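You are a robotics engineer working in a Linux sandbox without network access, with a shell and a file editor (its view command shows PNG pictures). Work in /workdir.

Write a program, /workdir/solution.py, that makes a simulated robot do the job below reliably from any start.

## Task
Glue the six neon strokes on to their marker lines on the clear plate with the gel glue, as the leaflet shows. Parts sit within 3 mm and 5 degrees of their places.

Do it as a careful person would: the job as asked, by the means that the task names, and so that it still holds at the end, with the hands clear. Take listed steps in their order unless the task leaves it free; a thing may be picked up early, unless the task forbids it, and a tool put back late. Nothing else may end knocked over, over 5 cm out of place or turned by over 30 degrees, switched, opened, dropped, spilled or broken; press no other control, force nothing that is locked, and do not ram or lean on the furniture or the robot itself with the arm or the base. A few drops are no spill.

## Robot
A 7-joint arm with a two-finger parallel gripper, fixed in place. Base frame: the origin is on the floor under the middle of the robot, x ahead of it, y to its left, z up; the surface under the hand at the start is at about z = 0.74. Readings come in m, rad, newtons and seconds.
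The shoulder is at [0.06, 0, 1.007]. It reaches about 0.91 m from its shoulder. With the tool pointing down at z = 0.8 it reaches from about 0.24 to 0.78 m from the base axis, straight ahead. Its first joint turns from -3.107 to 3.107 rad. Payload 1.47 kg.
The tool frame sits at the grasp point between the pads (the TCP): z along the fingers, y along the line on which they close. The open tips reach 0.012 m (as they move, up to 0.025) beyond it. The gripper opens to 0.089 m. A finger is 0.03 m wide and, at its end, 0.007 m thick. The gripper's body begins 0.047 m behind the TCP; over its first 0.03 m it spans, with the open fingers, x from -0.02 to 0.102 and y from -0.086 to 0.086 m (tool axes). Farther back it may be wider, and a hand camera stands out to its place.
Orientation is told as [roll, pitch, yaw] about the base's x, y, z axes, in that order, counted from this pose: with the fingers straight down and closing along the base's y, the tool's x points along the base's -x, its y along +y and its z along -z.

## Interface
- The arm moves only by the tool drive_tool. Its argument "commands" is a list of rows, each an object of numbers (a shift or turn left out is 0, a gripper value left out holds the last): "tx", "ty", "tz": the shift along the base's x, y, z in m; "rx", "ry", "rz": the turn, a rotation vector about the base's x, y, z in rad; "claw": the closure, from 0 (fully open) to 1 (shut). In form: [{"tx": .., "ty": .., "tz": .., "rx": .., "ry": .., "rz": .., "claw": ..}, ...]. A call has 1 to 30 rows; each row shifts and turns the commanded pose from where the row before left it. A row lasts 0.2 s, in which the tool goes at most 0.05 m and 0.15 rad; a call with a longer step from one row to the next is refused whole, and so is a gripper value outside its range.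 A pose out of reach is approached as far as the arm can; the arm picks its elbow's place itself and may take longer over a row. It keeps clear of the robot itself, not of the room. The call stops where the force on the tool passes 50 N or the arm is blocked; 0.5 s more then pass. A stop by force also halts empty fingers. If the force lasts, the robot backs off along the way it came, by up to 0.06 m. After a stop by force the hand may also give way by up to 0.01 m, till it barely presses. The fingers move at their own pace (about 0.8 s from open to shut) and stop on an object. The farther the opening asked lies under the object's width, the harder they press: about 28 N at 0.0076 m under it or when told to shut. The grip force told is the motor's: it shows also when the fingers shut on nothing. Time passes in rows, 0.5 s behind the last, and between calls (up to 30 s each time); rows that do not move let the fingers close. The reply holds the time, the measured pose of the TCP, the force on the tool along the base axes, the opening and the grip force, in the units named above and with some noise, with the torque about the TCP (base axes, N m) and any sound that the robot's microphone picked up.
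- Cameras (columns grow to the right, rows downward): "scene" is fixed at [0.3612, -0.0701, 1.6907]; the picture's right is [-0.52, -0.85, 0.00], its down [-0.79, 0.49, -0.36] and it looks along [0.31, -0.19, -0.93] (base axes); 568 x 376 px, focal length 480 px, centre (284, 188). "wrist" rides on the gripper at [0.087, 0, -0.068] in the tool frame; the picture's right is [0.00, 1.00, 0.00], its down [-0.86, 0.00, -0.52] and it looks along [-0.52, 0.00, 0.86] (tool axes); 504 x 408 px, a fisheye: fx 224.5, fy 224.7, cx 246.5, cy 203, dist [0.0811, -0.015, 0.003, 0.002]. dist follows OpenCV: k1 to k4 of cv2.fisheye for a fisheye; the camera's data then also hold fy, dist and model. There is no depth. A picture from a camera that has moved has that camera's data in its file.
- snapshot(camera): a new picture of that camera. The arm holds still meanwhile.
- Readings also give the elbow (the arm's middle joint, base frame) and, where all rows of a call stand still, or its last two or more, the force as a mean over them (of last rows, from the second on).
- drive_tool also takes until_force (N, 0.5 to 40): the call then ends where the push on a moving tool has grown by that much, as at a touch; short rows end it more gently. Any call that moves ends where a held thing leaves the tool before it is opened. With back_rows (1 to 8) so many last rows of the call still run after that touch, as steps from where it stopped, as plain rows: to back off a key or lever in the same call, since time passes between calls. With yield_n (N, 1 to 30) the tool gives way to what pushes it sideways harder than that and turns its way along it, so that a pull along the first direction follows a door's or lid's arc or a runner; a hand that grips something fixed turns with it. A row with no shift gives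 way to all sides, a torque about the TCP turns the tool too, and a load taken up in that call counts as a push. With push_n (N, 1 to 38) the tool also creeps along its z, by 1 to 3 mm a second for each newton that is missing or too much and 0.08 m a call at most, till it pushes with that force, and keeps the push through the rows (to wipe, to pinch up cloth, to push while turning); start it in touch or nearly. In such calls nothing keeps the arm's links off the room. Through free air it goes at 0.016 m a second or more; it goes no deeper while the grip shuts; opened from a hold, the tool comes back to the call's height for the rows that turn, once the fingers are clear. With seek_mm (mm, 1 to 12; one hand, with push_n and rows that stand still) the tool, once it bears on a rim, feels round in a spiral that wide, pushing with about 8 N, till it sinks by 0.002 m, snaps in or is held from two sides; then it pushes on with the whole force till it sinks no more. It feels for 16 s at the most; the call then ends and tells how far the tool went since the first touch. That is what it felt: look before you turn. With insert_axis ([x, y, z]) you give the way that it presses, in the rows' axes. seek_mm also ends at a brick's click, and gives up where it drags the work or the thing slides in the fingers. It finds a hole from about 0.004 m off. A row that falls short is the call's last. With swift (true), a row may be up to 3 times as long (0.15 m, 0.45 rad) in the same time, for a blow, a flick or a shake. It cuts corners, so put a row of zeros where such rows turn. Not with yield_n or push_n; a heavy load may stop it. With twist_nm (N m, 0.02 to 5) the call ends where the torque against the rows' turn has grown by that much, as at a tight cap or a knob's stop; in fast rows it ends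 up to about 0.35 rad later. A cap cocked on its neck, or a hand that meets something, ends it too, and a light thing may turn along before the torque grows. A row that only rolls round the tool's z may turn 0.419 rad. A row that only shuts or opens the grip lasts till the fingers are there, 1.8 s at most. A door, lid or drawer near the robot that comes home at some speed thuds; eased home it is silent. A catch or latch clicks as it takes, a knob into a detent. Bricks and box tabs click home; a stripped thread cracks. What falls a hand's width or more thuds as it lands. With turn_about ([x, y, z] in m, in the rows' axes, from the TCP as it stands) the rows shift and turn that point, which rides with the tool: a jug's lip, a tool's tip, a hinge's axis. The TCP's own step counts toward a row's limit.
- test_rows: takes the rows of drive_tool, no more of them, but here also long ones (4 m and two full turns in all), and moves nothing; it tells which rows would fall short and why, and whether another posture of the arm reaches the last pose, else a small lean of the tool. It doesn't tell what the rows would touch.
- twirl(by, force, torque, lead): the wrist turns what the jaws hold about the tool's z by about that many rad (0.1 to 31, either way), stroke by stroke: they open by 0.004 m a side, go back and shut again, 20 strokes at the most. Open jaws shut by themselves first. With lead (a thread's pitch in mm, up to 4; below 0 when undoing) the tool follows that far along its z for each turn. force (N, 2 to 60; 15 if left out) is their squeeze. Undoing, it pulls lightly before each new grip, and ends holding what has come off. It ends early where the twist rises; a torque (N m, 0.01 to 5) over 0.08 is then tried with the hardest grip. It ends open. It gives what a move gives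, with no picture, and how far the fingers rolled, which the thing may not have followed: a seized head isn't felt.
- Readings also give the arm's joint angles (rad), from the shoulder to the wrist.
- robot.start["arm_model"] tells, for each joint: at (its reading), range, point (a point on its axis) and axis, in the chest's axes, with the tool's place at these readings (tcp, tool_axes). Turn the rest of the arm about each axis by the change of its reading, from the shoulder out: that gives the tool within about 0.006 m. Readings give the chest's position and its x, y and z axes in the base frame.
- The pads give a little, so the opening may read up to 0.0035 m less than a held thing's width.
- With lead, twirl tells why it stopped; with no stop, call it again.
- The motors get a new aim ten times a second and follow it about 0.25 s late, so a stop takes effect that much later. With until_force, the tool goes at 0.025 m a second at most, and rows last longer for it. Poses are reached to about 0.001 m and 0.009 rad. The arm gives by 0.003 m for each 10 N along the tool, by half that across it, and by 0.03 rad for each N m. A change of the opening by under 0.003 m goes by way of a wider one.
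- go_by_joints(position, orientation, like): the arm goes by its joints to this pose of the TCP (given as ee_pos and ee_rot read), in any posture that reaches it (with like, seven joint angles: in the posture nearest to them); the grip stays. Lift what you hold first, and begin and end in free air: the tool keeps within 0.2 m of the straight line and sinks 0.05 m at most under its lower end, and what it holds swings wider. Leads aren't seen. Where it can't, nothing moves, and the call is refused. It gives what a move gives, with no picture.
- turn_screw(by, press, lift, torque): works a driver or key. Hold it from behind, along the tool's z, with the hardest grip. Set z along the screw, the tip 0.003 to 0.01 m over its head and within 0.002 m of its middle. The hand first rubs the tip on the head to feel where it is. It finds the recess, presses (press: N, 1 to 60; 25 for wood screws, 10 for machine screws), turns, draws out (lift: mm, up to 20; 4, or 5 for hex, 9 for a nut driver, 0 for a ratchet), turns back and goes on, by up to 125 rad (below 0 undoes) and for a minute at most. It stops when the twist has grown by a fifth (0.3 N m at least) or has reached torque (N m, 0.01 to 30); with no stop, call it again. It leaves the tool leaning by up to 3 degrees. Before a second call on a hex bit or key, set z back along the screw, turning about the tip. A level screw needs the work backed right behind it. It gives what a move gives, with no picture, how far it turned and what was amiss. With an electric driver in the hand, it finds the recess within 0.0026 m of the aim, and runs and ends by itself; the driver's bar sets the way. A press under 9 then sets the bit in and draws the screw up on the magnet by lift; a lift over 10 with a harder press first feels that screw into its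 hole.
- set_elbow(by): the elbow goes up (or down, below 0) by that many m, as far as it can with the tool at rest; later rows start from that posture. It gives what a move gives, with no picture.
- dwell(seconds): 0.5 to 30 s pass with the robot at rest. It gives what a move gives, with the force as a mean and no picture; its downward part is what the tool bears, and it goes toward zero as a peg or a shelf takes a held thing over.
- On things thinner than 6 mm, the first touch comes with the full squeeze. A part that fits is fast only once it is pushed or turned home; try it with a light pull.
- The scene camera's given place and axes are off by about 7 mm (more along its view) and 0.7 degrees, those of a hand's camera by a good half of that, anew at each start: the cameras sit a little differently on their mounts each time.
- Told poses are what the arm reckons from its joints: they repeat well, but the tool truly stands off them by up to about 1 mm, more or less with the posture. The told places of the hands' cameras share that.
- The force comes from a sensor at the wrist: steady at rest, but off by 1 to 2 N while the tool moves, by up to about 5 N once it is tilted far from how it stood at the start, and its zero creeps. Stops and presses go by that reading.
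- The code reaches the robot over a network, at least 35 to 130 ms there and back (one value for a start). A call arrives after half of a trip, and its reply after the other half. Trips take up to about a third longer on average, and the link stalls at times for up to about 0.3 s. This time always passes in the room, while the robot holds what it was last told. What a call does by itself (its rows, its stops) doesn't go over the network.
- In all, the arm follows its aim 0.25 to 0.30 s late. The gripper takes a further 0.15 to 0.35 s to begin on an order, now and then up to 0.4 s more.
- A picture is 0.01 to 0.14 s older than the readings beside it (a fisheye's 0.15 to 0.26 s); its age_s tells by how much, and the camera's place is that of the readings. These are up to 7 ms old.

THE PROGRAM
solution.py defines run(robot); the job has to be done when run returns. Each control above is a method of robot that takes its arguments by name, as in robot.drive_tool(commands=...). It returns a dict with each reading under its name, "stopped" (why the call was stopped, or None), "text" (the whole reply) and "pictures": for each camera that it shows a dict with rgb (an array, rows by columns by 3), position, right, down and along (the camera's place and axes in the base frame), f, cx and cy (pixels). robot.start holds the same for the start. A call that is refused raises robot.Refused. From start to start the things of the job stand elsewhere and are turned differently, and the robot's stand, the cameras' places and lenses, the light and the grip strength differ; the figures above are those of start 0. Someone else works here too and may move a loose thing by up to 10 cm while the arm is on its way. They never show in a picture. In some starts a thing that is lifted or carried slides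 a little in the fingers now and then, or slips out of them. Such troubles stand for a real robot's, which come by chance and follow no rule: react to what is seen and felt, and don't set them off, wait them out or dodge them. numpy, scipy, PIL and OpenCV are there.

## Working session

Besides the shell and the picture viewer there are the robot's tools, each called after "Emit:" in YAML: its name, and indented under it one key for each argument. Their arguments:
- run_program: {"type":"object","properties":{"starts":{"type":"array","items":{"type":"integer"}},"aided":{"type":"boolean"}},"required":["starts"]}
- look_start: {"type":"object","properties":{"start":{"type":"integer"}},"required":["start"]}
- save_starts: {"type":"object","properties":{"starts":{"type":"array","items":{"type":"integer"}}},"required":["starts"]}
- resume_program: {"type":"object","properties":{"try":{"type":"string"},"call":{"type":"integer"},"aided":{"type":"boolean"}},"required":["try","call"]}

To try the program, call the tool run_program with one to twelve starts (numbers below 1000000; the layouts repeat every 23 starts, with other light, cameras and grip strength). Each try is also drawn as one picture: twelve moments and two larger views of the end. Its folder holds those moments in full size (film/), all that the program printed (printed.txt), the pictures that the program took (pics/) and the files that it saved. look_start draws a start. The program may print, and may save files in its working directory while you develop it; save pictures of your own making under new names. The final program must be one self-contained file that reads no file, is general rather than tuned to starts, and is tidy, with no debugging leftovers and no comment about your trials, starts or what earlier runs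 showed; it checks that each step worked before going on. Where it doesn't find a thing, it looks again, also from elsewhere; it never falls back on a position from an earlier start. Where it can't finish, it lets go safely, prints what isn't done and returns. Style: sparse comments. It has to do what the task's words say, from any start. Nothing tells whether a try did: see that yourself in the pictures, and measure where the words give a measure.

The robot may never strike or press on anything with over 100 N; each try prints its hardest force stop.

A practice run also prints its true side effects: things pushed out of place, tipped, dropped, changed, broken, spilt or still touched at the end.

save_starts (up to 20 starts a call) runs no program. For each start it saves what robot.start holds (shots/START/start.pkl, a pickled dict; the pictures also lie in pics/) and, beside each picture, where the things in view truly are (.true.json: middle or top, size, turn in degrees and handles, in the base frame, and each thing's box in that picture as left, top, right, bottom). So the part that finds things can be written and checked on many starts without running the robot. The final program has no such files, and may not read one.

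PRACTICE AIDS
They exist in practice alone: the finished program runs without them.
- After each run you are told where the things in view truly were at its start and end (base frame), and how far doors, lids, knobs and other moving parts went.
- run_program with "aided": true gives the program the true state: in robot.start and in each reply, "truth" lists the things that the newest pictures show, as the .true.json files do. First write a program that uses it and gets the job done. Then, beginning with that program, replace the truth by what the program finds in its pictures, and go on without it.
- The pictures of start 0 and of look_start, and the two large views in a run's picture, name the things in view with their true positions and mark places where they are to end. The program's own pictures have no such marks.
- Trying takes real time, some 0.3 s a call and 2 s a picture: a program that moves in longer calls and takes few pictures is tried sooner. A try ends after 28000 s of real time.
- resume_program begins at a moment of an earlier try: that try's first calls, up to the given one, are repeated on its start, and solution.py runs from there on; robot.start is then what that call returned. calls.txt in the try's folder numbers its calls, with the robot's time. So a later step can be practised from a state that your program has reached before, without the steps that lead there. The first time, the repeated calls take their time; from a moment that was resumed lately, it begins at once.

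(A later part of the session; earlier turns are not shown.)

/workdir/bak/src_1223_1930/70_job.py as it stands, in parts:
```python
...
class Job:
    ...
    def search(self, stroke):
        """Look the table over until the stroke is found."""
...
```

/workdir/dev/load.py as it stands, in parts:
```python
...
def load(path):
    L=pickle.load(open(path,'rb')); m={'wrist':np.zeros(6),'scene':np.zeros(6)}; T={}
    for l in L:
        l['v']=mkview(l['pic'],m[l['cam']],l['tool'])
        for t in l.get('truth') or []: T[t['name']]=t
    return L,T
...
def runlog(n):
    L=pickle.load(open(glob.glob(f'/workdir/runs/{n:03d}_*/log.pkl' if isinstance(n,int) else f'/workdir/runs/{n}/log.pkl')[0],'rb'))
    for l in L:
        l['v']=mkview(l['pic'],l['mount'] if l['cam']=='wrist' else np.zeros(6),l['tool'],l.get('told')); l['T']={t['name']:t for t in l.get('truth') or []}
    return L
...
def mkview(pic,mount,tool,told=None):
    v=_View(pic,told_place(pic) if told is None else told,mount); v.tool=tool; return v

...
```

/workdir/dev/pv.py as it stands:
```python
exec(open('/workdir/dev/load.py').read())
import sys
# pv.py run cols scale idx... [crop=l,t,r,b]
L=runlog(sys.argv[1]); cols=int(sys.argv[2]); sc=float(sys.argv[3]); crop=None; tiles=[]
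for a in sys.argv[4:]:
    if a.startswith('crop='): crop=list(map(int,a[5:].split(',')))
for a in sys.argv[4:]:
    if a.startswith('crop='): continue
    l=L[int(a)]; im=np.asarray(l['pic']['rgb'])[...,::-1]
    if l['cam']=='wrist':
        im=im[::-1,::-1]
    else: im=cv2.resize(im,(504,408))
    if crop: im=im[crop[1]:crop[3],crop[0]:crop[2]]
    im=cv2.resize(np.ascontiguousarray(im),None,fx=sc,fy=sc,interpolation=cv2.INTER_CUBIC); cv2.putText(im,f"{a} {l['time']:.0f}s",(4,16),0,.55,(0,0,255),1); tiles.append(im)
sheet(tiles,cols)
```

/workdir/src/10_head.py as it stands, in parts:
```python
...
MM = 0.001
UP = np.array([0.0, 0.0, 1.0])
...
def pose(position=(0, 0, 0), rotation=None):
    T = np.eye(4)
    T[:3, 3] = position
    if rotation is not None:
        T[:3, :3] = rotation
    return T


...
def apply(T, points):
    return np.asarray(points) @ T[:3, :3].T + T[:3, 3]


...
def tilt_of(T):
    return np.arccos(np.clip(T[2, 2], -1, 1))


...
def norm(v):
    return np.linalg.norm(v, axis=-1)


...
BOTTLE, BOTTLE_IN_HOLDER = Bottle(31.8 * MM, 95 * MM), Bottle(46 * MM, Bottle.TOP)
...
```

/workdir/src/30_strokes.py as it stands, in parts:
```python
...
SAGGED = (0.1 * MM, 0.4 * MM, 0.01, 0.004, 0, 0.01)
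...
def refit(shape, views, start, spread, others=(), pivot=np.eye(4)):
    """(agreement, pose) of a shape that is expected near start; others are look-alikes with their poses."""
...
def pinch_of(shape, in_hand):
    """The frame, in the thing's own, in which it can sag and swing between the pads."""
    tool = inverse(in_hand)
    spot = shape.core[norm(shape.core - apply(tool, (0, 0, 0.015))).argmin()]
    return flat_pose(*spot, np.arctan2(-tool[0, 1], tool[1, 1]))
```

View /workdir/runs/041_start119/film.png

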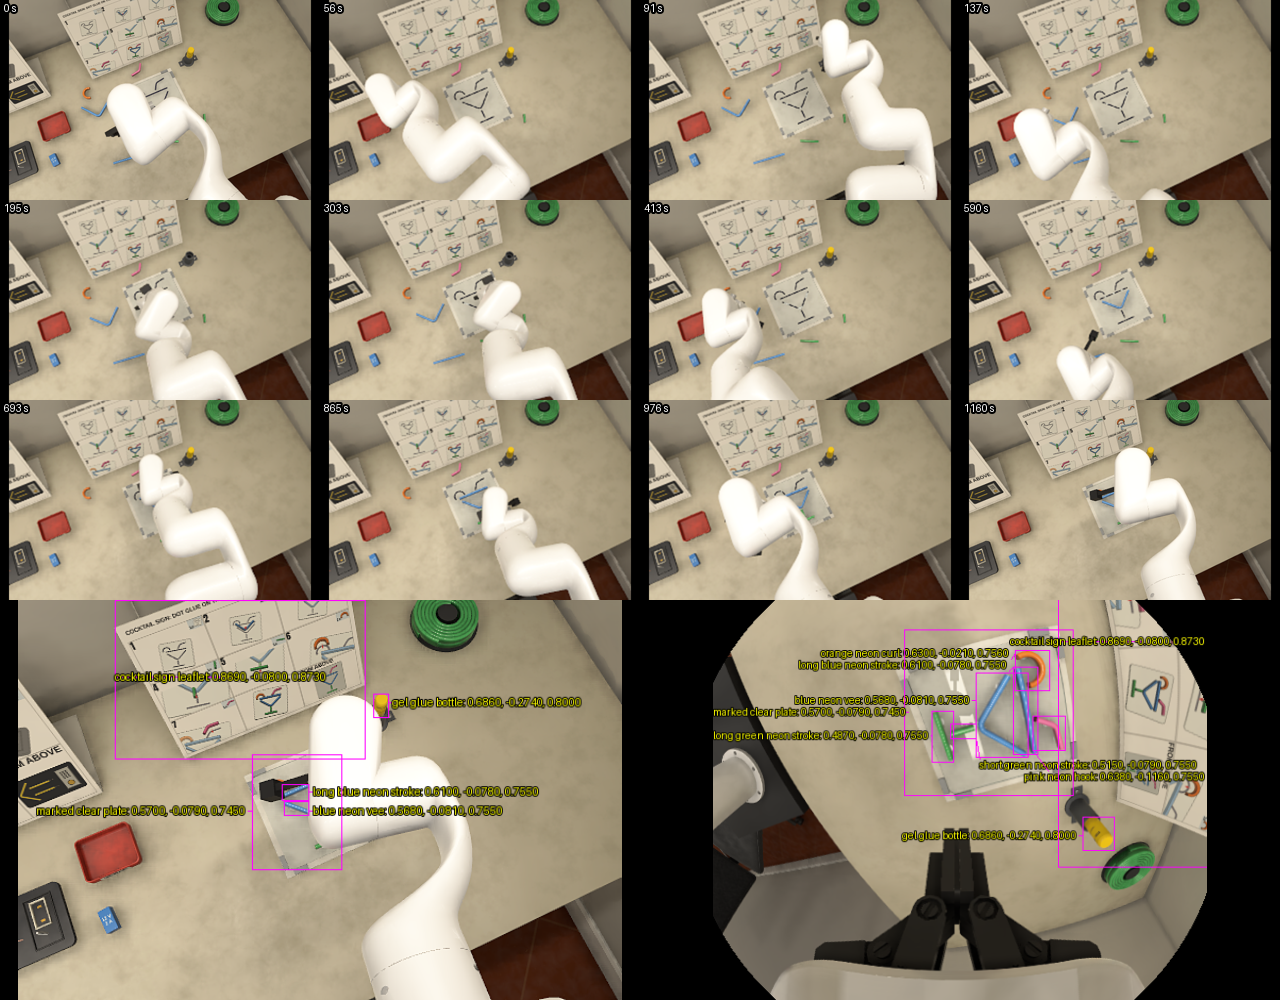

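```bash
cd /workdir; awk '$1>395 && $1<530' runs/041_start119/out.txt | cut -c1-210; cat runs/041_start119/printed.txt | head
```

```text
 404.1 p72 down [-0.1  0.2  1.1 -0.1 -0.1  0.1] [-1.4, -0.8, 3.5] 5.2
 412.9 p73 over blue vee 1.0 [0.3 0.7 0.2] err [ 0.5 -1.8 -0.7] -0 tilt 0 cost 0.0
 416.9 p74 holder 0.94 [ 0.9 -0.7] err [-1.5 -1.4 -0.2] tilt 0
 421.9 p74 gripped [-0.3 -0.4  0.5  0.1 -0.1 -0.1] [-0.1, 0.5, 0.3]
 423.3 p75 hold glue bottle 0.94 [ 0.  -0.2  0.9 -0.4  0.   0. ] 0.0256 old err [-0.9 -1.7 -1.2] tilt 0 new err [-0.9 -1.6 -0.3] tilt 0
 425.3 p75 route 0 0 13
 428.6 p76 hold glue bottle 0.93 [-0.  -0.1  0.7 -0.2 -0.   0. ] 0.0256 old err [-1.3 -1.8  0.1] tilt 0 new err [-1.3 -1.7  0.8] tilt 0
 428.6 p76 plate 78 [-0.1  0.7  0. ]
 432.6 p76 dot [ 0.4 -0.4  0.3] [0.1, 0.2, 1.1]
 436.8 p76 dot [-0.1 -0.1  0.4] [-0.2, 0.4, 0.8]
 440.1 p76 dot [-0.4 -0.2  0.4] [-0.2, 0.3, 0.8]
 441.5 p77 hold glue bottle 0.94 [-0.  -0.3  0.8 -0.4  0.   0. ] 0.0256 old err [-1.2 -2.  -0.1] tilt 0 new err [-1.2 -2.   0.7] tilt 0
 441.5 p77 dots seen 3 of 3
 441.5 p77 route 0 0 11
 444.6 p78 hold glue bottle 0.96 [ 0.  -0.5  0.9 -0.6 -0.   0. ] 0.0256 old err [-0.8 -1.8 -0.3] tilt 0 new err [-0.8 -1.8  0.6] tilt 0
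 446.4 p79 hold glue bottle 0.94 [ 0.  -0.3  0.9 -0.5 -0.   0. ] 0.0256 old err [-1.  -2.3 -0.5] tilt 0 new err [-1.  -2.2  0.4] tilt 0
 449.6 p79 returned [ 0.3 -0.5  0.1] [-0.3, 0.6, 0.9]
 455.9 p80 over blue vee 1.0 [-0.4  0.4  0.1] err [ 0.9 -1.4 -0.7] -0 tilt 0 cost 0.0
 460.1 p80 took [ 0.4 -0.3  1.1  0.2 -0.  -0.2] [0.3, 0.2, 0.5]
 461.1 p80 route 0 0 13
 465.4 p81 plate 46 [-0.5  0.1 -0. ]
 465.4 p81 carry blue vee 0 0.008 err [ 0.1 -0.5 -0.3] -0 tilt 0
 465.4 p81 glue age 32.8
 471.4 p81 down [ 0.6  0.   0.7  0.2 -0.2 -0. ] [0.5, -0.2, 3.1] 5.5
 472.6 p82 plate 30 [-0.2  0.2 -0.1]
 472.6 p82 off TRUE [ 0. -1.  0.] 0.0 tilt 0
 492.5 p82 pull 0.8 [0.5, -0.8, 0.3] 0.008
 493.9 p82 pull -0.1 [-0.2, 0.0, 0.4] 0.008
 495.9 p82 ==== long blue stroke
 508.3 p83 over long blue stroke 0.99 [ 0.6  0.1 -0.1] err [ 0.4 -0.9 -0.7] 0 tilt 0 cost 0.0
 512.1 p84 holder 0.93 [-0.5 -0.2] err [-1.5 -2.4 -0.2] tilt 0
 515.4 p84 gripped [-0.1  0.2 -0.3 -0.1 -0.   0. ] [-0.1, 0.3, 0.8]
 516.8 p85 hold glue bottle 0.93 [ 0.  -0.1  0.6 -0.1 -0.   0. ] 0.0256 old err [-1.  -1.6 -1. ] tilt 0 new err [-1.  -1.7 -0.4] tilt 0
 518.6 p85 route 0 0 13
 521.9 p86 hold glue bottle 0.94 [ 0.  -0.1  0.4 -0.3  0.   0. ] 0.0256 old err [-0.5 -1.7 -0.5] tilt 0 new err [-0.5 -1.6 -0.1] tilt 0
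 521.9 p86 plate 81 [-0.7 -1.   0.1]
 526.9 p86 dot [-0.3 -0.3  0.2] [0.1, 0.7, 1.4]
 529.8 p86 dot [ 0.8 -0.3  0.1] [0.0, 0.5, 0.8]
the blue vee has slid in the fingers; trying again
the blue vee slipped out of the fingers; trying again
the arm did not get there (stopped in row 8: the held thing left the tool; the commanded pose is now the measured one); trying again
the arm did not get there (stopped in row 14: the held thing left the tool; the commanded pose is now the measured one); trying again
the arm did not get there (stopped in row 3: the held thing left the tool; the commanded pose is now the measured one); trying again
the arm did not get there (stopped in row 8: the held thing left the tool; the commanded pose is now the measured one); trying again
```

```bash
cd /workdir; awk '$1>95 && $1<405' runs/041_start119/out.txt | grep -v " dot \| hold \|route\|facing" | cut -c1-170
```

```text
 101.1 p17 over blue vee 0.99 [-2.1 -0.4  0.3] err [ 0.3 -0.2 -0.7] -0 tilt 0 cost 0.0
 106.3 p17 took [-0.6  0.   0.4  0.   0.1 -0.1] [0.1, 0.0, 0.1]
 112.2 p18 plate 77 [0.8 0.3 0.1]
 112.2 p18 carry blue vee 2000 0.008 err [-1.  -4.1 14.8] -0 tilt 23
 112.2 p18 glue age 35.6
 112.2 p18 TROUBLE the blue vee has slid in the fingers | 8 joint angles: [-0.23, 0.351, 0.115, 2.11, -0.061, 0.682, -0.855] elbow: [0.2073, -0.0281, 1.264] chest positio
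 121.0 p21 TROUBLE the blue vee slipped out of the fingers |  -0.403] elbow: [0.243, 0.0289, 1.2398] joints allow a turn about the tool's z of: [4.189, -3.142] chest posi
 142.3 p28 made out blue vee 0.98 Stroke [589.8 136.  740.6  -0.5   0.6 -91.6] 1
 160.1 p32 made out blue vee 0.93 Stroke [590.6 136.5 740.3  -0.3  -0.2 -91.6] 0
 160.1 p32 twin 0 0.036 0.336 h 1.6
 160.1 p32 twin 180 0 0.318 h -0.9
 160.1 p32 seen Stroke err [-0.  -1.5  0.3] -1 tilt 0
 177.8 p33 over blue vee 1.0 [0.7 0.5 0.2] err [ 0.4 -2.2  0.3] -0 tilt 0 cost 0.0
 181.8 p34 holder 0.95 [ 0.6 -0.6] err [-0.5 -1.4 -0.2] tilt 0
 186.8 p34 gripped [ 0.  -0.   0.3 -0.2  0.  -0.1] [0.2, 0.2, 0.3]
 193.3 p36 plate 87 [ 0.4  0.4 -0.1]
 205.3 p37 dots seen 3 of 3
 214.2 p39 returned [-0.4  0.6  1.9] [-0.5, 0.3, 1.4]
 220.5 p40 over blue vee 1.0 [ 0.2 -0.3 -0.1] err [ 0.1 -2.4  0.3] -0 tilt 0 cost 0.0
 224.9 p40 took [ 0.1 -0.4  0.7 -0.1 -0.2 -0.1] [0.0, 0.1, 0.5]
 228.0 p40 TROUBLE the arm did not get there (stopped in row 8: the held thing left the tool; the commanded pose is now the measured one) | osition: [0.0, -0.0001, 1.0071
 244.0 p47 made out blue vee 0.98 Stroke [594.7 108.4 740.1   0.5   0.2 -92.5] 0
 261.9 p51 made out blue vee 0.96 Stroke [594.9 108.5 740.   -0.6  -0.4 -92.7] 1
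 261.9 p51 twin 1 0.037 0.214 h 1.3
 261.9 p51 twin 179 0 0.215 h -1.2
 261.9 p51 seen Stroke err [ 0.3 -1.4  0. ] -1 tilt 0
 275.4 p52 over blue vee 1.0 [0.3 0.1 0. ] err [ 0.3 -1.7  0. ] -1 tilt 0 cost 0.0
 279.2 p53 holder 0.96 [0.1 0.3] err [-0.5 -2.4 -0.2] tilt 0
 283.6 p53 gripped [ 0.5 -0.  -0.6 -0.1  0.1  0.5] [-0.2, 0.5, 0.4]
 290.1 p55 plate 88 [-0.1 -0.8 -0.1]
 306.6 p56 dots seen 3 of 3
 315.7 p58 returned [ 0.6  0.  -0.9] [0.1, 0.3, 0.8]
 322.0 p59 over blue vee 1.0 [-0.6 -0.7 -0.1] err [-0.3 -1.1  0. ] -1 tilt 0 cost 0.0
 327.2 p59 took [-0.4 -0.2  0.1 -0.1  0.4  0.7] [0.1, 0.1, 0.2]
 331.5 p59 TROUBLE the arm did not get there (stopped in row 14: the held thing left the tool; the commanded pose is now the measured one) | sition: [0.0, -0.0001, 1.0071
 350.0 p66 made out blue vee 0.85 Tumbled [589.4   1.  746.8  -1.2   0.1 -88.5] 1
 372.2 p70 made out blue vee 0.95 Stroke [589.6   0.9 747.2  -0.7   0.7 -88.6] 1
 372.2 p70 twin 1 0.032 0.296 h 8.5
 372.2 p70 twin 180 0 0.295 h 6.3
 372.2 p70 seen Stroke err [ 0.1 -1.   0.2] -1 tilt 0
 384.0 p71 over blue vee 0.95 [-0.3  0.   0.1] err [ 0.1 -0.8  0.2] -1 tilt 0 cost 0.0
 390.0 p71 pull 6.4 [0.0, 0.1, -0.1] 0.008
 393.6 p71 took [-0.2  0.3 -0.3  0.2  0.1 -0. ] [0.4, 0.1, 0.2]
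 404.1 p72 down [-0.1  0.2  1.1 -0.1 -0.1  0.1] [-1.4, -0.8, 3.5] 5.2
```

Emit:
run_program:
  starts: [122,123,124,125,126,127,128,129,130,131,132,133]
  aided: true

```text
start 122: the program ran to its end; ended at 762 s after 522 calls; force stops 0; side effects: none; picture: runs/042_start122/film.png
truly, at the start (base frame, m): blue neon vee middle [0.645, 0.041, 0.748], turned 128.0 degrees; long blue neon stroke middle [0.46, -0.025, 0.748], turned 33.0 degrees; short green neon stroke middle [0.576, -0.073, 0.748], turned -49.0 degrees; long green neon stroke middle [0.512, -0.513, 0.748], turned -102.0 degrees; orange neon curl middle [0.416, 0.061, 0.748], turned -95.0 degrees; pink neon hook middle [0.387, -0.198, 0.748], turned 9.0 degrees; marked clear plate middle [0.57, -0.23, 0.745], turned -90.0 degrees; gel glue bottle middle [0.685, -0.425, 0.8], turned -90.0 degrees
truly, at the end (base frame, m): blue neon vee middle [0.569, -0.229, 0.755], turned -90.0 degrees; long blue neon stroke middle [0.61, -0.229, 0.755], turned 90.0 degrees; short green neon stroke middle [0.515, -0.23, 0.755], turned -90.0 degrees; long green neon stroke middle [0.486, -0.229, 0.755], turned -91.0 degrees; orange neon curl middle [0.63, -0.171, 0.755], turned -90.0 degrees; pink neon hook middle [0.639, -0.266, 0.755], turned -90.0 degrees; marked clear plate middle [0.57, -0.229, 0.745], turned -90.0 degrees; gel glue bottle middle [0.686, -0.426, 0.8], turned 64.0 degrees; cocktail sign leaflet middle [0.844, -0.164, 0.873], turned -88.0 degrees
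the arm did not get there (stopped in row 5: the held thing left the tool; the commanded pose is now the measured one); trying again

start 123: the program ran to its end; ended at 612 s after 409 calls; force stops 0; side effects: none; picture: runs/042_start123/film.png
truly, at the start (base frame, m): blue neon vee middle [0.623, 0.117, 0.748], turned 107.0 degrees; long blue neon stroke middle [0.507, 0.149, 0.748], turned 120.0 degrees; short green neon stroke middle [0.696, 0.02, 0.748], turned 118.0 degrees; long green neon stroke middle [0.61, -0.318, 0.748], turned 130.0 degrees; orange neon curl middle [0.775, 0.124, 0.748], turned 85.0 degrees; pink neon hook middle [0.526, -0.319, 0.748], turned -35.0 degrees; marked clear plate middle [0.62, -0.13, 0.745], turned -90.0 degrees; gel glue bottle middle [0.735, -0.325, 0.8], turned -90.0 degrees
truly, at the end (base frame, m): blue neon vee middle [0.619, -0.129, 0.755], turned -90.0 degrees; long blue neon stroke middle [0.661, -0.131, 0.755], turned 90.0 degrees; short green neon stroke middle [0.565, -0.131, 0.755], turned 90.0 degrees; long green neon stroke middle [0.537, -0.129, 0.756], turned 90.0 degrees; orange neon curl middle [0.681, -0.071, 0.755], turned -90.0 degrees; pink neon hook middle [0.689, -0.167, 0.755], turned -90.0 degrees; marked clear plate middle [0.621, -0.13, 0.745], turned -90.0 degrees; gel glue bottle middle [0.735, -0.324, 0.8], turned -88.0 degrees

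start 124: the program ran to its end; ended at 874 s after 621 calls; force stops 0; side effects: none; picture: runs/042_start124/film.png
truly, at the start (base frame, m): blue neon vee middle [0.563, 0.334, 0.748], turned 89.0 degrees; long blue neon stroke middle [0.399, 0.377, 0.748], turned 7.0 degrees; short green neon stroke middle [0.724, -0.066, 0.748], turned 67.0 degrees; long green neon stroke middle [0.599, -0.184, 0.748], turned 43.0 degrees; orange neon curl middle [0.38, 0.223, 0.748], turned 33.0 degrees; pink neon hook middle [0.428, -0.171, 0.748], turned -81.0 degrees; marked clear plate middle [0.57, 0.07, 0.745], turned -90.0 degrees; new module middle [0.52, 0.525, 0.749], turned -84.0 degrees
truly, at the end (base frame, m): blue neon vee middle [0.568, 0.07, 0.755], turned -90.0 degrees; long blue neon stroke middle [0.611, 0.07, 0.755], turned -90.0 degrees; short green neon stroke middle [0.516, 0.071, 0.755], turned 90.0 degrees; long green neon stroke middle [0.487, 0.07, 0.755], turned 90.0 degrees; orange neon curl middle [0.632, 0.128, 0.756], turned -92.0 degrees; pink neon hook middle [0.638, 0.034, 0.755], turned -90.0 degrees; marked clear plate middle [0.57, 0.07, 0.745], turned -90.0 degrees; gel glue bottle middle [0.686, -0.125, 0.8], turned -92.0 degrees; cocktail sign leaflet middle [0.869, 0.07, 0.873], turned -90.0 degrees
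the arm did not get there (stopped in row 15: the held thing left the tool; the commanded pose is now the measured one); trying again
the glue bottle slipped out of the fingers; trying again
the arm did not get there (stopped in row 11: the held thing left the tool; the commanded pose is now the measured one); trying again

start 125: the program ran to its end; ended at 720 s after 478 calls; force stops 0; side effects: none; picture: runs/042_start125/film.png
truly, at the start (base frame, m): blue neon vee middle [0.495, 0.079, 0.748], turned 55.0 degrees; long blue neon stroke middle [0.392, -0.088, 0.748], turned -56.0 degrees; short green neon stroke middle [0.391, -0.333, 0.748], turned -38.0 degrees; long green neon stroke middle [0.533, -0.514, 0.748], turned -11.0 degrees; orange neon curl middle [0.64, 0.051, 0.748], turned -132.0 degrees; pink neon hook middle [0.581, -0.388, 0.748], turned 47.0 degrees; marked clear plate middle [0.57, -0.18, 0.745], turned -90.0 degrees
truly, at the end (base frame, m): blue neon vee middle [0.567, -0.18, 0.755], turned -90.0 degrees; long blue neon stroke middle [0.61, -0.18, 0.755], turned -90.0 degrees; short green neon stroke middle [0.515, -0.179, 0.755], turned -90.0 degrees; long green neon stroke middle [0.485, -0.179, 0.755], turned 90.0 degrees; orange neon curl middle [0.631, -0.121, 0.756], turned -91.0 degrees; pink neon hook middle [0.638, -0.216, 0.755], turned -90.0 degrees; marked clear plate middle [0.57, -0.18, 0.745], turned -90.0 degrees; gel glue bottle middle [0.686, -0.375, 0.8], turned -91.0 degrees; cocktail sign leaflet middle [0.825, -0.192, 0.873], turned -87.0 degrees
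the fingers did not close on the pink hook; trying again

start 126: the program ran to its end; ended at 782 s after 506 calls; force stops 0; side effects: none; picture: runs/042_start126/film.png
truly, at the start (base frame, m): blue neon vee middle [0.623, 0.076, 0.748], turned 177.0 degrees; long blue neon stroke middle [0.391, -0.084, 0.748], turned 133.0 degrees; short green neon stroke middle [0.565, -0.36, 0.748], turned 75.0 degrees; long green neon stroke middle [0.462, -0.282, 0.748], turned 33.0 degrees; orange neon curl middle [0.751, 0.152, 0.748], turned 84.0 degrees; pink neon hook middle [0.654, -0.275, 0.748], turned -178.0 degrees; new module middle [0.57, 0.325, 0.749], turned -84.0 degrees; arrow sign board middle [0.62, 0.515, 0.763], turned -90.0 degrees; scrap tray middle [0.695, 0.285, 0.752], turned -90.0 degrees
truly, at the end (base frame, m): blue neon vee middle [0.618, -0.13, 0.756], turned -90.0 degrees; long blue neon stroke middle [0.661, -0.13, 0.755], turned 90.0 degrees; short green neon stroke middle [0.565, -0.131, 0.755], turned 90.0 degrees; long green neon stroke middle [0.537, -0.13, 0.755], turned 90.0 degrees; orange neon curl middle [0.682, -0.072, 0.755], turned -92.0 degrees; pink neon hook middle [0.689, -0.169, 0.755], turned -90.0 degrees; marked clear plate middle [0.62, -0.13, 0.745], turned -90.0 degrees; gel glue bottle middle [0.735, -0.326, 0.8], turned 147.0 degrees; cocktail sign leaflet middle [0.873, -0.212, 0.873], turned -89.0 degrees
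the arm did not get there (stopped in row 7: the held thing left the tool; the commanded pose is now the measured one); trying again

start 127: the program ran to its end; ended at 729 s after 489 calls; force stops 0; side effects: none; picture: runs/042_start127/film.png
truly, at the start (base frame, m): blue neon vee middle [0.683, 0.136, 0.748], turned 75.0 degrees; long blue neon stroke middle [0.461, -0.125, 0.748], turned -56.0 degrees; short green neon stroke middle [0.463, -0.198, 0.748], turned -91.0 degrees; long green neon stroke middle [0.681, -0.431, 0.748], turned -176.0 degrees; orange neon curl middle [0.497, 0.078, 0.748], turned 51.0 degrees; pink neon hook middle [0.591, -0.409, 0.748], turned -142.0 degrees; marked clear plate middle [0.67, -0.13, 0.745], turned -90.0 degrees; gel glue bottle middle [0.785, -0.325, 0.8], turned -90.0 degrees
truly, at the end (base frame, m): blue neon vee middle [0.668, -0.13, 0.756], turned -90.0 degrees; long blue neon stroke middle [0.711, -0.129, 0.755], turned -90.0 degrees; short green neon stroke middle [0.615, -0.131, 0.755], turned -90.0 degrees; long green neon stroke middle [0.586, -0.131, 0.756], turned -90.0 degrees; orange neon curl middle [0.729, -0.072, 0.756], turned -91.0 degrees; pink neon hook middle [0.738, -0.167, 0.755], turned -90.0 degrees; marked clear plate middle [0.67, -0.13, 0.745], turned -90.0 degrees; gel glue bottle middle [0.786, -0.325, 0.8], turned -88.0 degrees
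the fingers did not close on the blue vee; trying again

start 128: the program ran to its end; ended at 827 s after 564 calls; force stops 0; side effects: none; picture: runs/042_start128/film.png
truly, at the start (base frame, m): blue neon vee middle [0.502, 0.131, 0.748], turned -166.0 degrees; long blue neon stroke middle [0.334, -0.067, 0.748], turned 22.0 degrees; short green neon stroke middle [0.727, -0.283, 0.748], turned -148.0 degrees; long green neon stroke middle [0.499, -0.398, 0.748], turned 27.0 degrees; orange neon curl middle [0.59, -0.015, 0.748], turned -38.0 degrees; pink neon hook middle [0.371, -0.22, 0.748], turned -85.0 degrees; gel glue bottle middle [0.685, -0.375, 0.8], turned -90.0 degrees; marked clear plate middle [0.57, -0.18, 0.745], turned -90.0 degrees
truly, at the end (base frame, m): blue neon vee middle [0.569, -0.181, 0.755], turned -90.0 degrees; long blue neon stroke middle [0.611, -0.181, 0.755], turned 90.0 degrees; short green neon stroke middle [0.515, -0.181, 0.755], turned -91.0 degrees; long green neon stroke middle [0.488, -0.181, 0.755], turned 89.0 degrees; orange neon curl middle [0.631, -0.122, 0.756], turned -89.0 degrees; pink neon hook middle [0.639, -0.217, 0.755], turned -90.0 degrees; marked clear plate middle [0.571, -0.18, 0.745], turned -90.0 degrees; gel glue bottle middle [0.685, -0.375, 0.8], turned 31.0 degrees; cocktail sign leaflet middle [0.869, -0.18, 0.873], turned -90.0 degrees
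the arm did not get there (stopped in row 12: the held thing left the tool; the commanded pose is now the measured one); trying again
the arm did not get there (stopped in row 25: the held thing left the tool; the commanded pose is now the measured one); trying again

start 129: the program ran to its end; ended at 643 s after 418 calls; force stops 0; side effects: none; picture: runs/042_start129/film.png
truly, at the start (base frame, m): blue neon vee middle [0.407, 0.291, 0.748], turned 88.0 degrees; long blue neon stroke middle [0.398, 0.042, 0.748], turned 82.0 degrees; short green neon stroke middle [0.707, -0.201, 0.748], turned -97.0 degrees; long green neon stroke middle [0.365, -0.069, 0.748], turned -159.0 degrees; orange neon curl middle [0.626, 0.303, 0.748], turned -160.0 degrees; pink neon hook middle [0.473, -0.101, 0.748], turned -157.0 degrees; gel glue bottle middle [0.685, -0.125, 0.8], turned -90.0 degrees; marked clear plate middle [0.57, 0.07, 0.745], turned -90.0 degrees
truly, at the end (base frame, m): blue neon vee middle [0.568, 0.07, 0.756], turned -90.0 degrees; long blue neon stroke middle [0.61, 0.069, 0.755], turned 90.0 degrees; short green neon stroke middle [0.515, 0.071, 0.755], turned 90.0 degrees; long green neon stroke middle [0.487, 0.071, 0.755], turned -90.0 degrees; orange neon curl middle [0.63, 0.128, 0.755], turned -90.0 degrees; pink neon hook middle [0.638, 0.033, 0.755], turned -90.0 degrees; marked clear plate middle [0.57, 0.07, 0.745], turned -90.0 degrees; gel glue bottle middle [0.685, -0.124, 0.8], turned -90.0 degrees; cocktail sign leaflet middle [0.839, 0.055, 0.873], turned -95.0 degrees

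start 130: the program ran to its end; ended at 729 s after 478 calls; force stops 0; side effects: none; picture: runs/042_start130/film.png
truly, at the start (base frame, m): blue neon vee middle [0.58, 0.011, 0.748], turned -151.0 degrees; long blue neon stroke middle [0.472, -0.031, 0.748], turned 89.0 degrees; short green neon stroke middle [0.387, -0.46, 0.748], turned 60.0 degrees; long green neon stroke middle [0.424, -0.327, 0.748], turned -54.0 degrees; orange neon curl middle [0.71, -0.057, 0.748], turned -55.0 degrees; pink neon hook middle [0.589, -0.487, 0.748], turned 115.0 degrees; marked clear plate middle [0.57, -0.23, 0.745], turned -90.0 degrees; gel glue bottle middle [0.685, -0.425, 0.8], turned -90.0 degrees
truly, at the end (base frame, m): blue neon vee middle [0.567, -0.231, 0.755], turned -90.0 degrees; long blue neon stroke middle [0.609, -0.23, 0.755], turned 90.0 degrees; short green neon stroke middle [0.514, -0.23, 0.755], turned 90.0 degrees; long green neon stroke middle [0.487, -0.23, 0.755], turned -90.0 degrees; orange neon curl middle [0.628, -0.171, 0.755], turned -90.0 degrees; pink neon hook middle [0.639, -0.266, 0.755], turned -90.0 degrees; marked clear plate middle [0.57, -0.23, 0.745], turned -90.0 degrees; gel glue bottle middle [0.686, -0.425, 0.8], turned -91.0 degrees; cocktail sign leaflet middle [0.867, -0.238, 0.873], turned -89.0 degrees
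the fingers met something at the blue vee; trying again

start 131: the program ran to its end; ended at 1204 s after 862 calls; force stops 0; side effects: none; picture: runs/042_start131/film.png
truly, at the start (base frame, m): blue neon vee middle [0.736, 0.151, 0.748], turned -158.0 degrees; long blue neon stroke middle [0.454, 0.142, 0.748], turned -1.0 degrees; short green neon stroke middle [0.439, -0.168, 0.748], turned -162.0 degrees; long green neon stroke middle [0.411, 0.006, 0.748], turned 150.0 degrees; orange neon curl middle [0.778, 0.044, 0.748], turned 73.0 degrees; pink neon hook middle [0.634, -0.392, 0.748], turned -124.0 degrees; marked clear plate middle [0.62, -0.08, 0.745], turned -90.0 degrees; new module middle [0.57, 0.375, 0.749], turned -84.0 degrees; scrap tray middle [0.695, 0.335, 0.752], turned -90.0 degrees
truly, at the end (base frame, m): blue neon vee middle [0.617, -0.08, 0.756], turned -90.0 degrees; long blue neon stroke middle [0.66, -0.079, 0.756], turned -90.0 degrees; short green neon stroke middle [0.565, -0.08, 0.755], turned -90.0 degrees; long green neon stroke middle [0.537, -0.079, 0.756], turned 90.0 degrees; orange neon curl middle [0.681, -0.022, 0.755], turned -91.0 degrees; pink neon hook middle [0.688, -0.116, 0.755], turned -90.0 degrees; marked clear plate middle [0.62, -0.079, 0.745], turned -90.0 degrees; gel glue bottle middle [0.735, -0.275, 0.8], turned -13.0 degrees; cocktail sign leaflet middle [0.919, -0.08, 0.873], turned -90.0 degrees
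the glue bottle slipped out of the fingers; trying again
the fingers did not close on the short green stroke; trying again
the arm did not get there (stopped in row 3: the held thing left the tool; the commanded pose is now the measured one); trying again
the arm did not get there (stopped in row 2: the held thing left the tool; the commanded pose is now the measured one); trying again
the arm did not get there (stopped in row 11: the held thing left the tool; the commanded pose is now the measured one); trying again
not done: the orange curl is glued on, but is not seen to stand on its line

start 132: the program ran to its end; ended at 1045 s after 739 calls; force stops 0; side effects: none; picture: runs/042_start132/film.png
truly, at the start (base frame, m): blue neon vee middle [0.531, 0.087, 0.748], turned 92.0 degrees; long blue neon stroke middle [0.398, 0.098, 0.748], turned 3.0 degrees; short green neon stroke middle [0.403, -0.115, 0.748], turned -160.0 degrees; long green neon stroke middle [0.722, -0.206, 0.748], turned -28.0 degrees; orange neon curl middle [0.726, 0.131, 0.748], turned 142.0 degrees; pink neon hook middle [0.573, -0.341, 0.748], turned 19.0 degrees; gel glue bottle middle [0.685, -0.325, 0.8], turned -90.0 degrees; marked clear plate middle [0.57, -0.13, 0.745], turned -90.0 degrees
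truly, at the end (base frame, m): blue neon vee middle [0.567, -0.129, 0.756], turned -90.0 degrees; long blue neon stroke middle [0.609, -0.131, 0.755], turned -90.0 degrees; short green neon stroke middle [0.515, -0.13, 0.755], turned -90.0 degrees; long green neon stroke middle [0.486, -0.13, 0.755], turned -90.0 degrees; orange neon curl middle [0.63, -0.073, 0.755], turned -90.0 degrees; pink neon hook middle [0.638, -0.166, 0.755], turned -90.0 degrees; marked clear plate middle [0.57, -0.13, 0.745], turned -90.0 degrees; gel glue bottle middle [0.685, -0.325, 0.8], turned -17.0 degrees; cocktail sign leaflet middle [0.869, -0.13, 0.873], turned -90.0 degrees
the arm did not get there (stopped in row 27: the held thing left the tool; the commanded pose is now the measured one); trying again
the glue bottle slipped out of the fingers; trying again
the arm did not get there (stopped in row 17: the held thing left the tool; the commanded pose is now the measured one); trying again
the glue bottle slipped out of the fingers; trying again
the arm did not get there (stopped in row 3: the held thing left the tool; the commanded pose is now the measured one); trying again

start 133: the program ran to its end; ended at 644 s after 425 calls; force stops 0; side effects: none; picture: runs/042_start133/film.png
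truly, at the start (base frame, m): blue neon vee middle [0.65, 0.049, 0.748], turned -108.0 degrees; long blue neon stroke middle [0.469, 0.044, 0.748], turned -118.0 degrees; short green neon stroke middle [0.589, -0.379, 0.748], turned 125.0 degrees; long green neon stroke middle [0.474, -0.384, 0.748], turned -85.0 degrees; orange neon curl middle [0.755, -0.014, 0.748], turned 118.0 degrees; pink neon hook middle [0.666, -0.448, 0.748], turned 122.0 degrees
truly, at the end (base frame, m): blue neon vee middle [0.619, -0.179, 0.756], turned -90.0 degrees; long blue neon stroke middle [0.66, -0.181, 0.755], turned -90.0 degrees; short green neon stroke middle [0.565, -0.18, 0.756], turned 90.0 degrees; long green neon stroke middle [0.537, -0.18, 0.755], turned -90.0 degrees; orange neon curl middle [0.68, -0.123, 0.755], turned -90.0 degrees; pink neon hook middle [0.687, -0.218, 0.755], turned -90.0 degrees; marked clear plate middle [0.62, -0.18, 0.745], turned -90.0 degrees; gel glue bottle middle [0.736, -0.374, 0.8], turned -91.0 degrees
the fingers did not close on the blue vee; trying again
```

```bash
cd /workdir; grep -h " final " runs/04[12]_*/out.txt | python3 -c "
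import sys,re,collections,numpy as np
d=collections.defaultdict(list)
for l in sys.stdin:
    m=re.search(r'final (.*?) ([\d.]+) \[\s*([\d.]+)\s+([\d.]+)',l); d[m[1]].append([float(m[k]) for k in (2,3,4)])
for k,v in d.items():
    v=np.array(v); print(k,'score',np.sort(v[:,0])[:5],'dist',np.sort(v[:,1])[-5:],'ang',np.sort(v[:,2])[-4:])
"; grep " final " runs/042_start131/out.txt; grep -c . runs/042_start131/out.txt
```

```text
blue vee score [0.64 0.68 0.7  0.7  0.73] dist [1.34 1.5  1.65 1.65 2.11] ang [0.49 0.5  0.57 0.71]
long blue stroke score [0.75 0.84 0.85 0.88 0.89] dist [1.16 1.19 1.19 1.19 2.1 ] ang [0.49 0.61 0.62 0.7 ]
short green stroke score [0.65 0.67 0.67 0.67 0.69] dist [0.98 0.99 1.38 1.4  1.99] ang [1.12 1.21 1.26 1.55]
long green stroke score [0.59 0.7  0.71 0.71 0.72] dist [2.12 2.12 2.37 2.62 2.72] ang [0.72 0.81 0.95 1.12]
orange curl score [0.71 0.72 0.72 0.72 0.74] dist [2.1  2.14 2.16 2.5  3.07] ang [1.32 1.57 1.74 2.1 ]
pink hook score [0.79 0.79 0.8  0.81 0.82] dist [1.41 1.45 1.63 2.02 2.63] ang [0.3  0.32 0.33 0.4 ]
1200.3 p179 final blue vee 0.76 [1.34 0.34] TRUE [-1. -1.  1.] 0.0 tilt 0
1200.3 p179 final long blue stroke 0.95 [1.19 0.49] TRUE [0. 0. 1.] 0.0 tilt 0
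1200.3 p179 final short green stroke 0.72 [0.67 0.75] TRUE [ 0. -1.  0.] 0.0 tilt 0
1200.3 p179 final long green stroke 0.91 [0.4  0.22] TRUE [0. 0. 1.] 180.0 tilt 0
1200.3 p179 final orange curl 0.77 [3.07 2.1 ] TRUE [ 1.6 -1.   0. ] -1.0 tilt 1
1200.3 p179 final pink hook 0.87 [0.32 0.03] TRUE [0.  0.6 0. ] 0.0 tilt 0
278
```

```bash
cd /workdir; awk '$1>185 && $1<283' runs/041_start103/out.txt | grep -v "route\|facing" | cut -c1-150; cat dev/t64.py; python3 dev/t64.py "041_start103:gel glue bottle:28:9" | cut -c1-400
```

```text
 189.1 p27 dot [-0.1  0.6 -0.3] [0.1, -0.1, 0.5]
 192.2 p27 dot [-0.1  0.1 -0.2] [0.2, 0.2, 0.7]
 196.3 p27 dot [ 0.3 -0.6 -0.1] [0.0, 0.1, -0.1]
 197.7 p28 hold glue bottle 0.94 [-0.  -0.2  0.4 -0.2  0.   0. ] 0.0256 old err [0.9 1.1 0. ] tilt 0 new err [0.8 1.2 0.4] tilt 0
 197.7 p28 dots seen 3 of 3
 200.8 p29 hold glue bottle 0.67 [  4.6   5.7 -24.3   2.1  -5.8   0. ] 0.0264 old err [ 0.2 -3.6 26.5] tilt 15 new err [0.3 0.4 1.9] tilt 15
 203.7 p30 hold glue bottle 0.96 [-0.   2.8 -4.3  2.2  0.   0. ] 0.0264 old err [-0.1 -0.4  2.6] tilt 19 new err [ 0.   0.6 -1.7] tilt 19
 208.6 p30 returned [ 1.9 -0.6 12.6] [0.0, 0.0, -0.4]
 217.8 p30 sought [-13.1  -1.8 -14.1] stopped in row 3: it sank and bears again, or is held from two sides; the commanded pose is now the measured one
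 225.9 p31 over long blue stroke 0.99 [ 0.4  0.1 -0. ] err [1.1 0.7 0.3] -0 tilt 0 cost 0.0
 231.2 p31 took [-0.5 -0.4 -0.4  0.2  0.1  0.1] [-0.2, 0.1, 0.4]
 237.2 p32 plate 29 [-0.1 -0.3 -0.1]
 237.2 p32 carry long blue stroke 0 0.008 err [-0.3  0.   1.5] 0 tilt 0
 237.2 p32 glue age 48.1
 243.2 p32 down [-0.3  0.8  1.9  0.3 -0.  -0. ] [-1.8, 0.1, 3.6] 6.8
 244.9 p33 plate 31 [-0.7  0.1  0.1]
 244.9 p33 off TRUE [0. 0. 0.] 180.0 tilt 0
 264.6 p33 pull -0.8 [-1.3, 0.5, 2.8] 0.008
 265.6 p33 pull -0.8 [-0.8, 0.3, 2.1] 0.008
 268.2 p33 ==== short green stroke
 272.6 p34 over short green stroke 0.94 [ 1.2 -2.  -2.2] err [-0.1 -0.3  0.3] -2 tilt 6 cost 0.0
 279.1 p35 holder 0.0 [0. 0.] err [160.   21.1  47.8] tilt 90
 279.1 p35 TROUBLE the glue bottle is not in its holder | 2.47] elbow: [0.255, -0.135, 1.1879] joints allow a turn about the tool's z of: [6.283, -0.6
exec(open('/workdir/dev/load.py').read())
import sys
for a in sys.argv[1:]:
    d,name,i,n=a.split(':'); L=pickle.load(open(f'/workdir/runs/{d}/log.pkl','rb')); last=None
    print(d,'plate',L[int(i)]['plate'][:2,3].round(3),'hand',L[int(i)]['tool'][:3,3].round(3).tolist())
    for k,l in list(enumerate(L))[int(i):int(i)+int(n)]:
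        t=[t for t in l['truth'] or [] if name in t['name']]
        if t and (t[0]['centre'],t[0]['tilt'])!=last: last=t[0]['centre'],t[0]['tilt']; print('  ',k,l['cam'],l['time'],*last,t[0]['yaw'])
041_start103 plate [ 0.62 -0.13] hand [0.66, -0.129, 0.855]
   28 wrist 197.7 [0.659, -0.13, 0.821] 0 -77.0
   29 wrist 200.8 [0.71, -0.277, 0.794] 15 -86.0
   30 wrist 203.7 [0.735, -0.323, 0.858] 19 -90.0
   31 wrist 225.9 [0.576, -0.345, 0.753] 90 81.0
```

```bash
cd /workdir; cat > dev/t67.py <<'E'
exec(open('/workdir/dev/load.py').read())
import sys,os
rng=np.random.default_rng(0); C=[]
for f in sorted(glob.glob('runs/03[4-8]_*/log.pkl')+glob.glob('runs/04[1-9]_*/log.pkl')):
    d=f.split('/')[1]
    try: L=runlog(d)
    except Exception as e: continue
    for i,l in enumerate(L):
        t=l['T'].get('gel glue bottle')
        if l['cam']=='wrist' and l['held']=='glue bottle' and t and l['opening']>.02:
            T=l['tool']@l['in_hand']; e=apply(T,(0,0,.0485))-t['centre']
            if norm(e)<.05 and (t['tilt']>=4 or norm(e)>.008 or rng.random()<.02):
                C.append(dict(d=d,i=i,pic=l['pic'],told=l['told'],mount=l['mount'],tool=l['tool'],in_hand=l['in_hand'],t=t))
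pickle.dump(C,open('/tmp/bot.pkl','wb')); print(len(C))
E
python3 dev/t67.py; cat > dev/t68.py <<'E'
exec(open('/workdir/dev/load.py').read())
C=pickle.load(open('/tmp/bot.pkl','rb')); tiles=[]
for c in C:
    v=mkview(c['pic'],c['mount'],c['tool'],c['told']); start=c['tool']@c['in_hand']; pinch=pinch_of(BOTTLE,c['in_hand']); t=c['t']
    out=[]
    for spread in (SAGGED,(1*MM,.4*MM,.02,.004,.4,0)):
        s,T=max((refit(BOTTLE,[v],start@pose(-sag*UP),spread,pivot=pinch) for sag in (0,.012,.024)),key=lambda f:f[0])
        out.append(f"{s:.2f} tilt {np.degrees(tilt_of(T)):4.1f} {((apply(T,(0,0,.0485))-t['centre'])*1000).round(0)}")
    if t['tilt']>=4 or len(tiles)<0: print(c['d'],c['i'],'true',t['tilt'],'was',round(np.degrees(tilt_of(start))),' | '.join(out))
    else: c['n']=np.degrees(tilt_of(T))-t['tilt']
print(np.sort([c['n'] for c in C if 'n' in c]).round(0))
E
python3 dev/t68.py
```

```text
64
037_start100 52 true 90 was 0 0.15 tilt  0.1 [ -1.  19. -21.] | 0.57 tilt 101.3 [-0. 29. 10.]
037_start103 52 true 92 was 0 0.33 tilt  0.2 [-2. 19. -7.] | 0.38 tilt 38.0 [-4. 31. -5.]
037_start103 101 true 89 was 0 0.15 tilt  0.2 [ -0.  17. -25.] | 0.95 tilt 100.4 [-0. 15.  2.]
037_start104 54 true 90 was 1 0.72 tilt  1.9 [  1.  16. -18.] | 0.70 tilt  2.3 [ -0.  21. -13.]
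037_start104 87 true 88 was 1 0.33 tilt  0.6 [ 0. 16. -6.] | 0.79 tilt 119.4 [-1. 18. 10.]
037_start105 26 true 90 was 0 0.28 tilt  0.3 [ -0.  15. -28.] | 0.86 tilt 101.5 [-1. 25.  6.]
037_start105 44 true 91 was 0 0.29 tilt  0.2 [  0.  17. -27.] | 0.43 tilt 97.5 [ 0. 22.  1.]
037_start106 82 true 90 was 0 0.36 tilt  0.3 [  0.  16. -15.] | 0.62 tilt 93.4 [ 1. 25. -1.]
037_start111 25 true 91 was 0 0.35 tilt  0.2 [ -1.  16. -23.] | 0.18 tilt 52.8 [-0. 14. -0.]
037_start111 47 true 91 was 0 0.20 tilt  0.1 [ -2.  16. -23.] | 0.61 tilt 101.1 [-1. 18.  1.]
037_start111 80 true 90 was 0 0.35 tilt  0.1 [ -2.  16. -21.] | 0.39 tilt 17.8 [-1.  9. -8.]
038_start111 44 true 94 was 0 0.22 tilt  0.2 [ -1.  16. -23.] | 0.66 tilt 95.3 [-1. 14. -5.]
038_start111 88 true 90 was 0 0.28 tilt  0.4 [ -1.  18. -21.] | 0.47 tilt 67.8 [-0. 48.  1.]
041_start103 29 true 15 was 0 0.66 tilt  2.3 [1. 0. 1.] | 0.64 tilt  2.3 [-2.  1.  2.]
041_start103 30 true 19 was 0 0.96 tilt  2.2 [ 0.  1. -2.] | 0.94 tilt  2.6 [ 0.  1. -2.]
041_start103 48 true 90 was 0 0.45 tilt  0.7 [  2.  19. -24.] | 0.95 tilt 97.6 [ 1. 32.  7.]
041_start111 54 true 7 was 0 0.99 tilt  0.1 [-2. -0. -0.] | 0.99 tilt  2.9 [ 0.  0. -4.]
041_start111 55 true 6 was 0 0.99 tilt  0.3 [-2. -0. -1.] | 0.99 tilt  1.6 [-1. -0. -2.]
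041_start111 56 true 6 was 0 0.99 tilt  0.3 [-1.  0. -2.] | 0.99 tilt  3.0 [ 1. -0. -4.]
041_start113 37 true 90 was 0 0.15 tilt  0.3 [ -1.  15. -29.] | 0.34 tilt 97.9 [ 1. 33.  9.]
041_start113 94 true 93 was 0 0.30 tilt  0.3 [ 1. 15. 18.] | 0.29 tilt  5.6 [ 3. 11. 25.]
042_start122 68 true 90 was 0 0.42 tilt  0.2 [  0.  16. -24.] | 0.65 tilt 92.9 [ 1. 41. 10.]
042_start126 35 true 91 was 0 0.24 tilt  0.4 [  0.  18. -21.] | 0.91 tilt 101.1 [ 1. 12. -0.]
042_start128 79 true 91 was 0 0.14 tilt  0.2 [  0.  20. -20.] | 0.69 tilt 99.0 [-0. 18.  2.]
042_start131 26 true 89 was 0 0.24 tilt  0.4 [ -0.  17. -21.] | 0.57 tilt 103.1 [-0. 18.  3.]
042_start131 149 true 90 was 0 0.17 tilt  0.2 [ 1. 17. -5.] | 0.13 tilt  1.8 [ 1. 24.  0.]
[ 0.  2.  2.  2.  5.  5.  5.  5.  6.  6.  6.  6.  6.  6.  7.  7.  7.  7.  7.  7.  7.  7.  8.  8.  8.  8.  8.  8.  8.  8.  9.  9.  9.  9.  9. 10. 10. 12.]
```

```bash
cd /workdir; python3 dev/pv.py 041_start103 3 0.85 28 29 30
```

```text
(no output)
```

View /tmp/a.png

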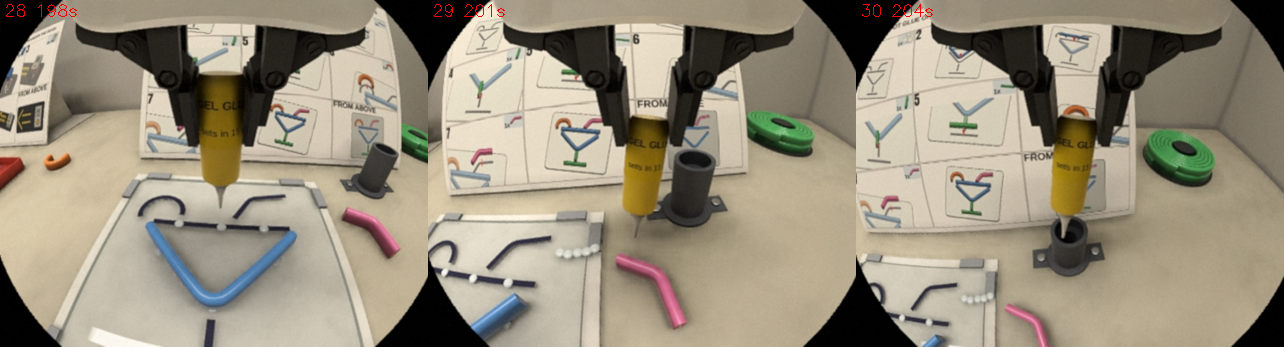

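```bash
cd /workdir; python3 - <<'E'
import re,glob,numpy as np
v=[];sag=[]
for f in glob.glob('runs/03[78]_*/out.txt')+glob.glob('runs/04[12]_*/out.txt'):
    L=open(f).read().splitlines()
    for k,l in enumerate(L):
        m=re.search(r'(returned|sought) \[(.*?)\]',l)
        if m:
            x=np.array(m[2].split(),float)
            if x[2]<8: v.append(x)
            if (abs(x[2])>4 or np.hypot(*x[:2])>3) and not(m[1]=='returned' and 11<x[2]<22): print(f.split('/')[1],l[:60])
        m=re.search(r'hold glue bottle ([\d.]+) \[(.*?)\] ([\d.]+)',l)
        if m and float(m[1])>.5:
            x=np.array(m[2].split(),float)
            if x[2]<-5: sag.append(x[2])
print(len(v)); print(np.sort(sag))
E
grep -n "CARRY" src/*.py
```

```text
037_start106  700.4 p88 returned [-0.2 -0.1  4.2] [-0.6, 0.1, 0.8]
038_start5  452.3 p59 sought [-0.4 -0.4  4.5] stopped in row 3: it sank
041_start103  217.8 p30 sought [-13.1  -1.8 -14.1] stopped in row 3: it s
041_start113  425.6 p61 returned [-0.3 -0.4 -4.9] [-0.8, -0.6, -0.3]
278
[-35.8 -24.3 -22.6  -5.9  -5.7  -5.6]
src/70_job.py:5:HOVER, CARRY, HOP = 0.06, 0.032, 7 * MM
src/70_job.py:51:            least = CARRY - min((hull @ T[2, :3]).min() for T in (self.arm.aim, goal))
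src/70_job.py:267:        arm.rise(max(room.table + CARRY - T[2, 3], 0.02))
src/70_job.py:272:        self.travel(within_reach(shifted(T @ inverse(self.in_hand), (self.room.table + CARRY - foot) * UP)))
src/70_job.py:387:                for aside, height in ((0, BOTTLE_LIFT), (0.03, BOTTLE_LIFT), (0.05, CARRY - HOLDER_FLOOR))]
src/70_job.py:432:        runs, low = stroke.dots + (0, 7, -7)[self.dot_rounds[stroke] % 3] * MM, CARRY - PLATE_RISE
```

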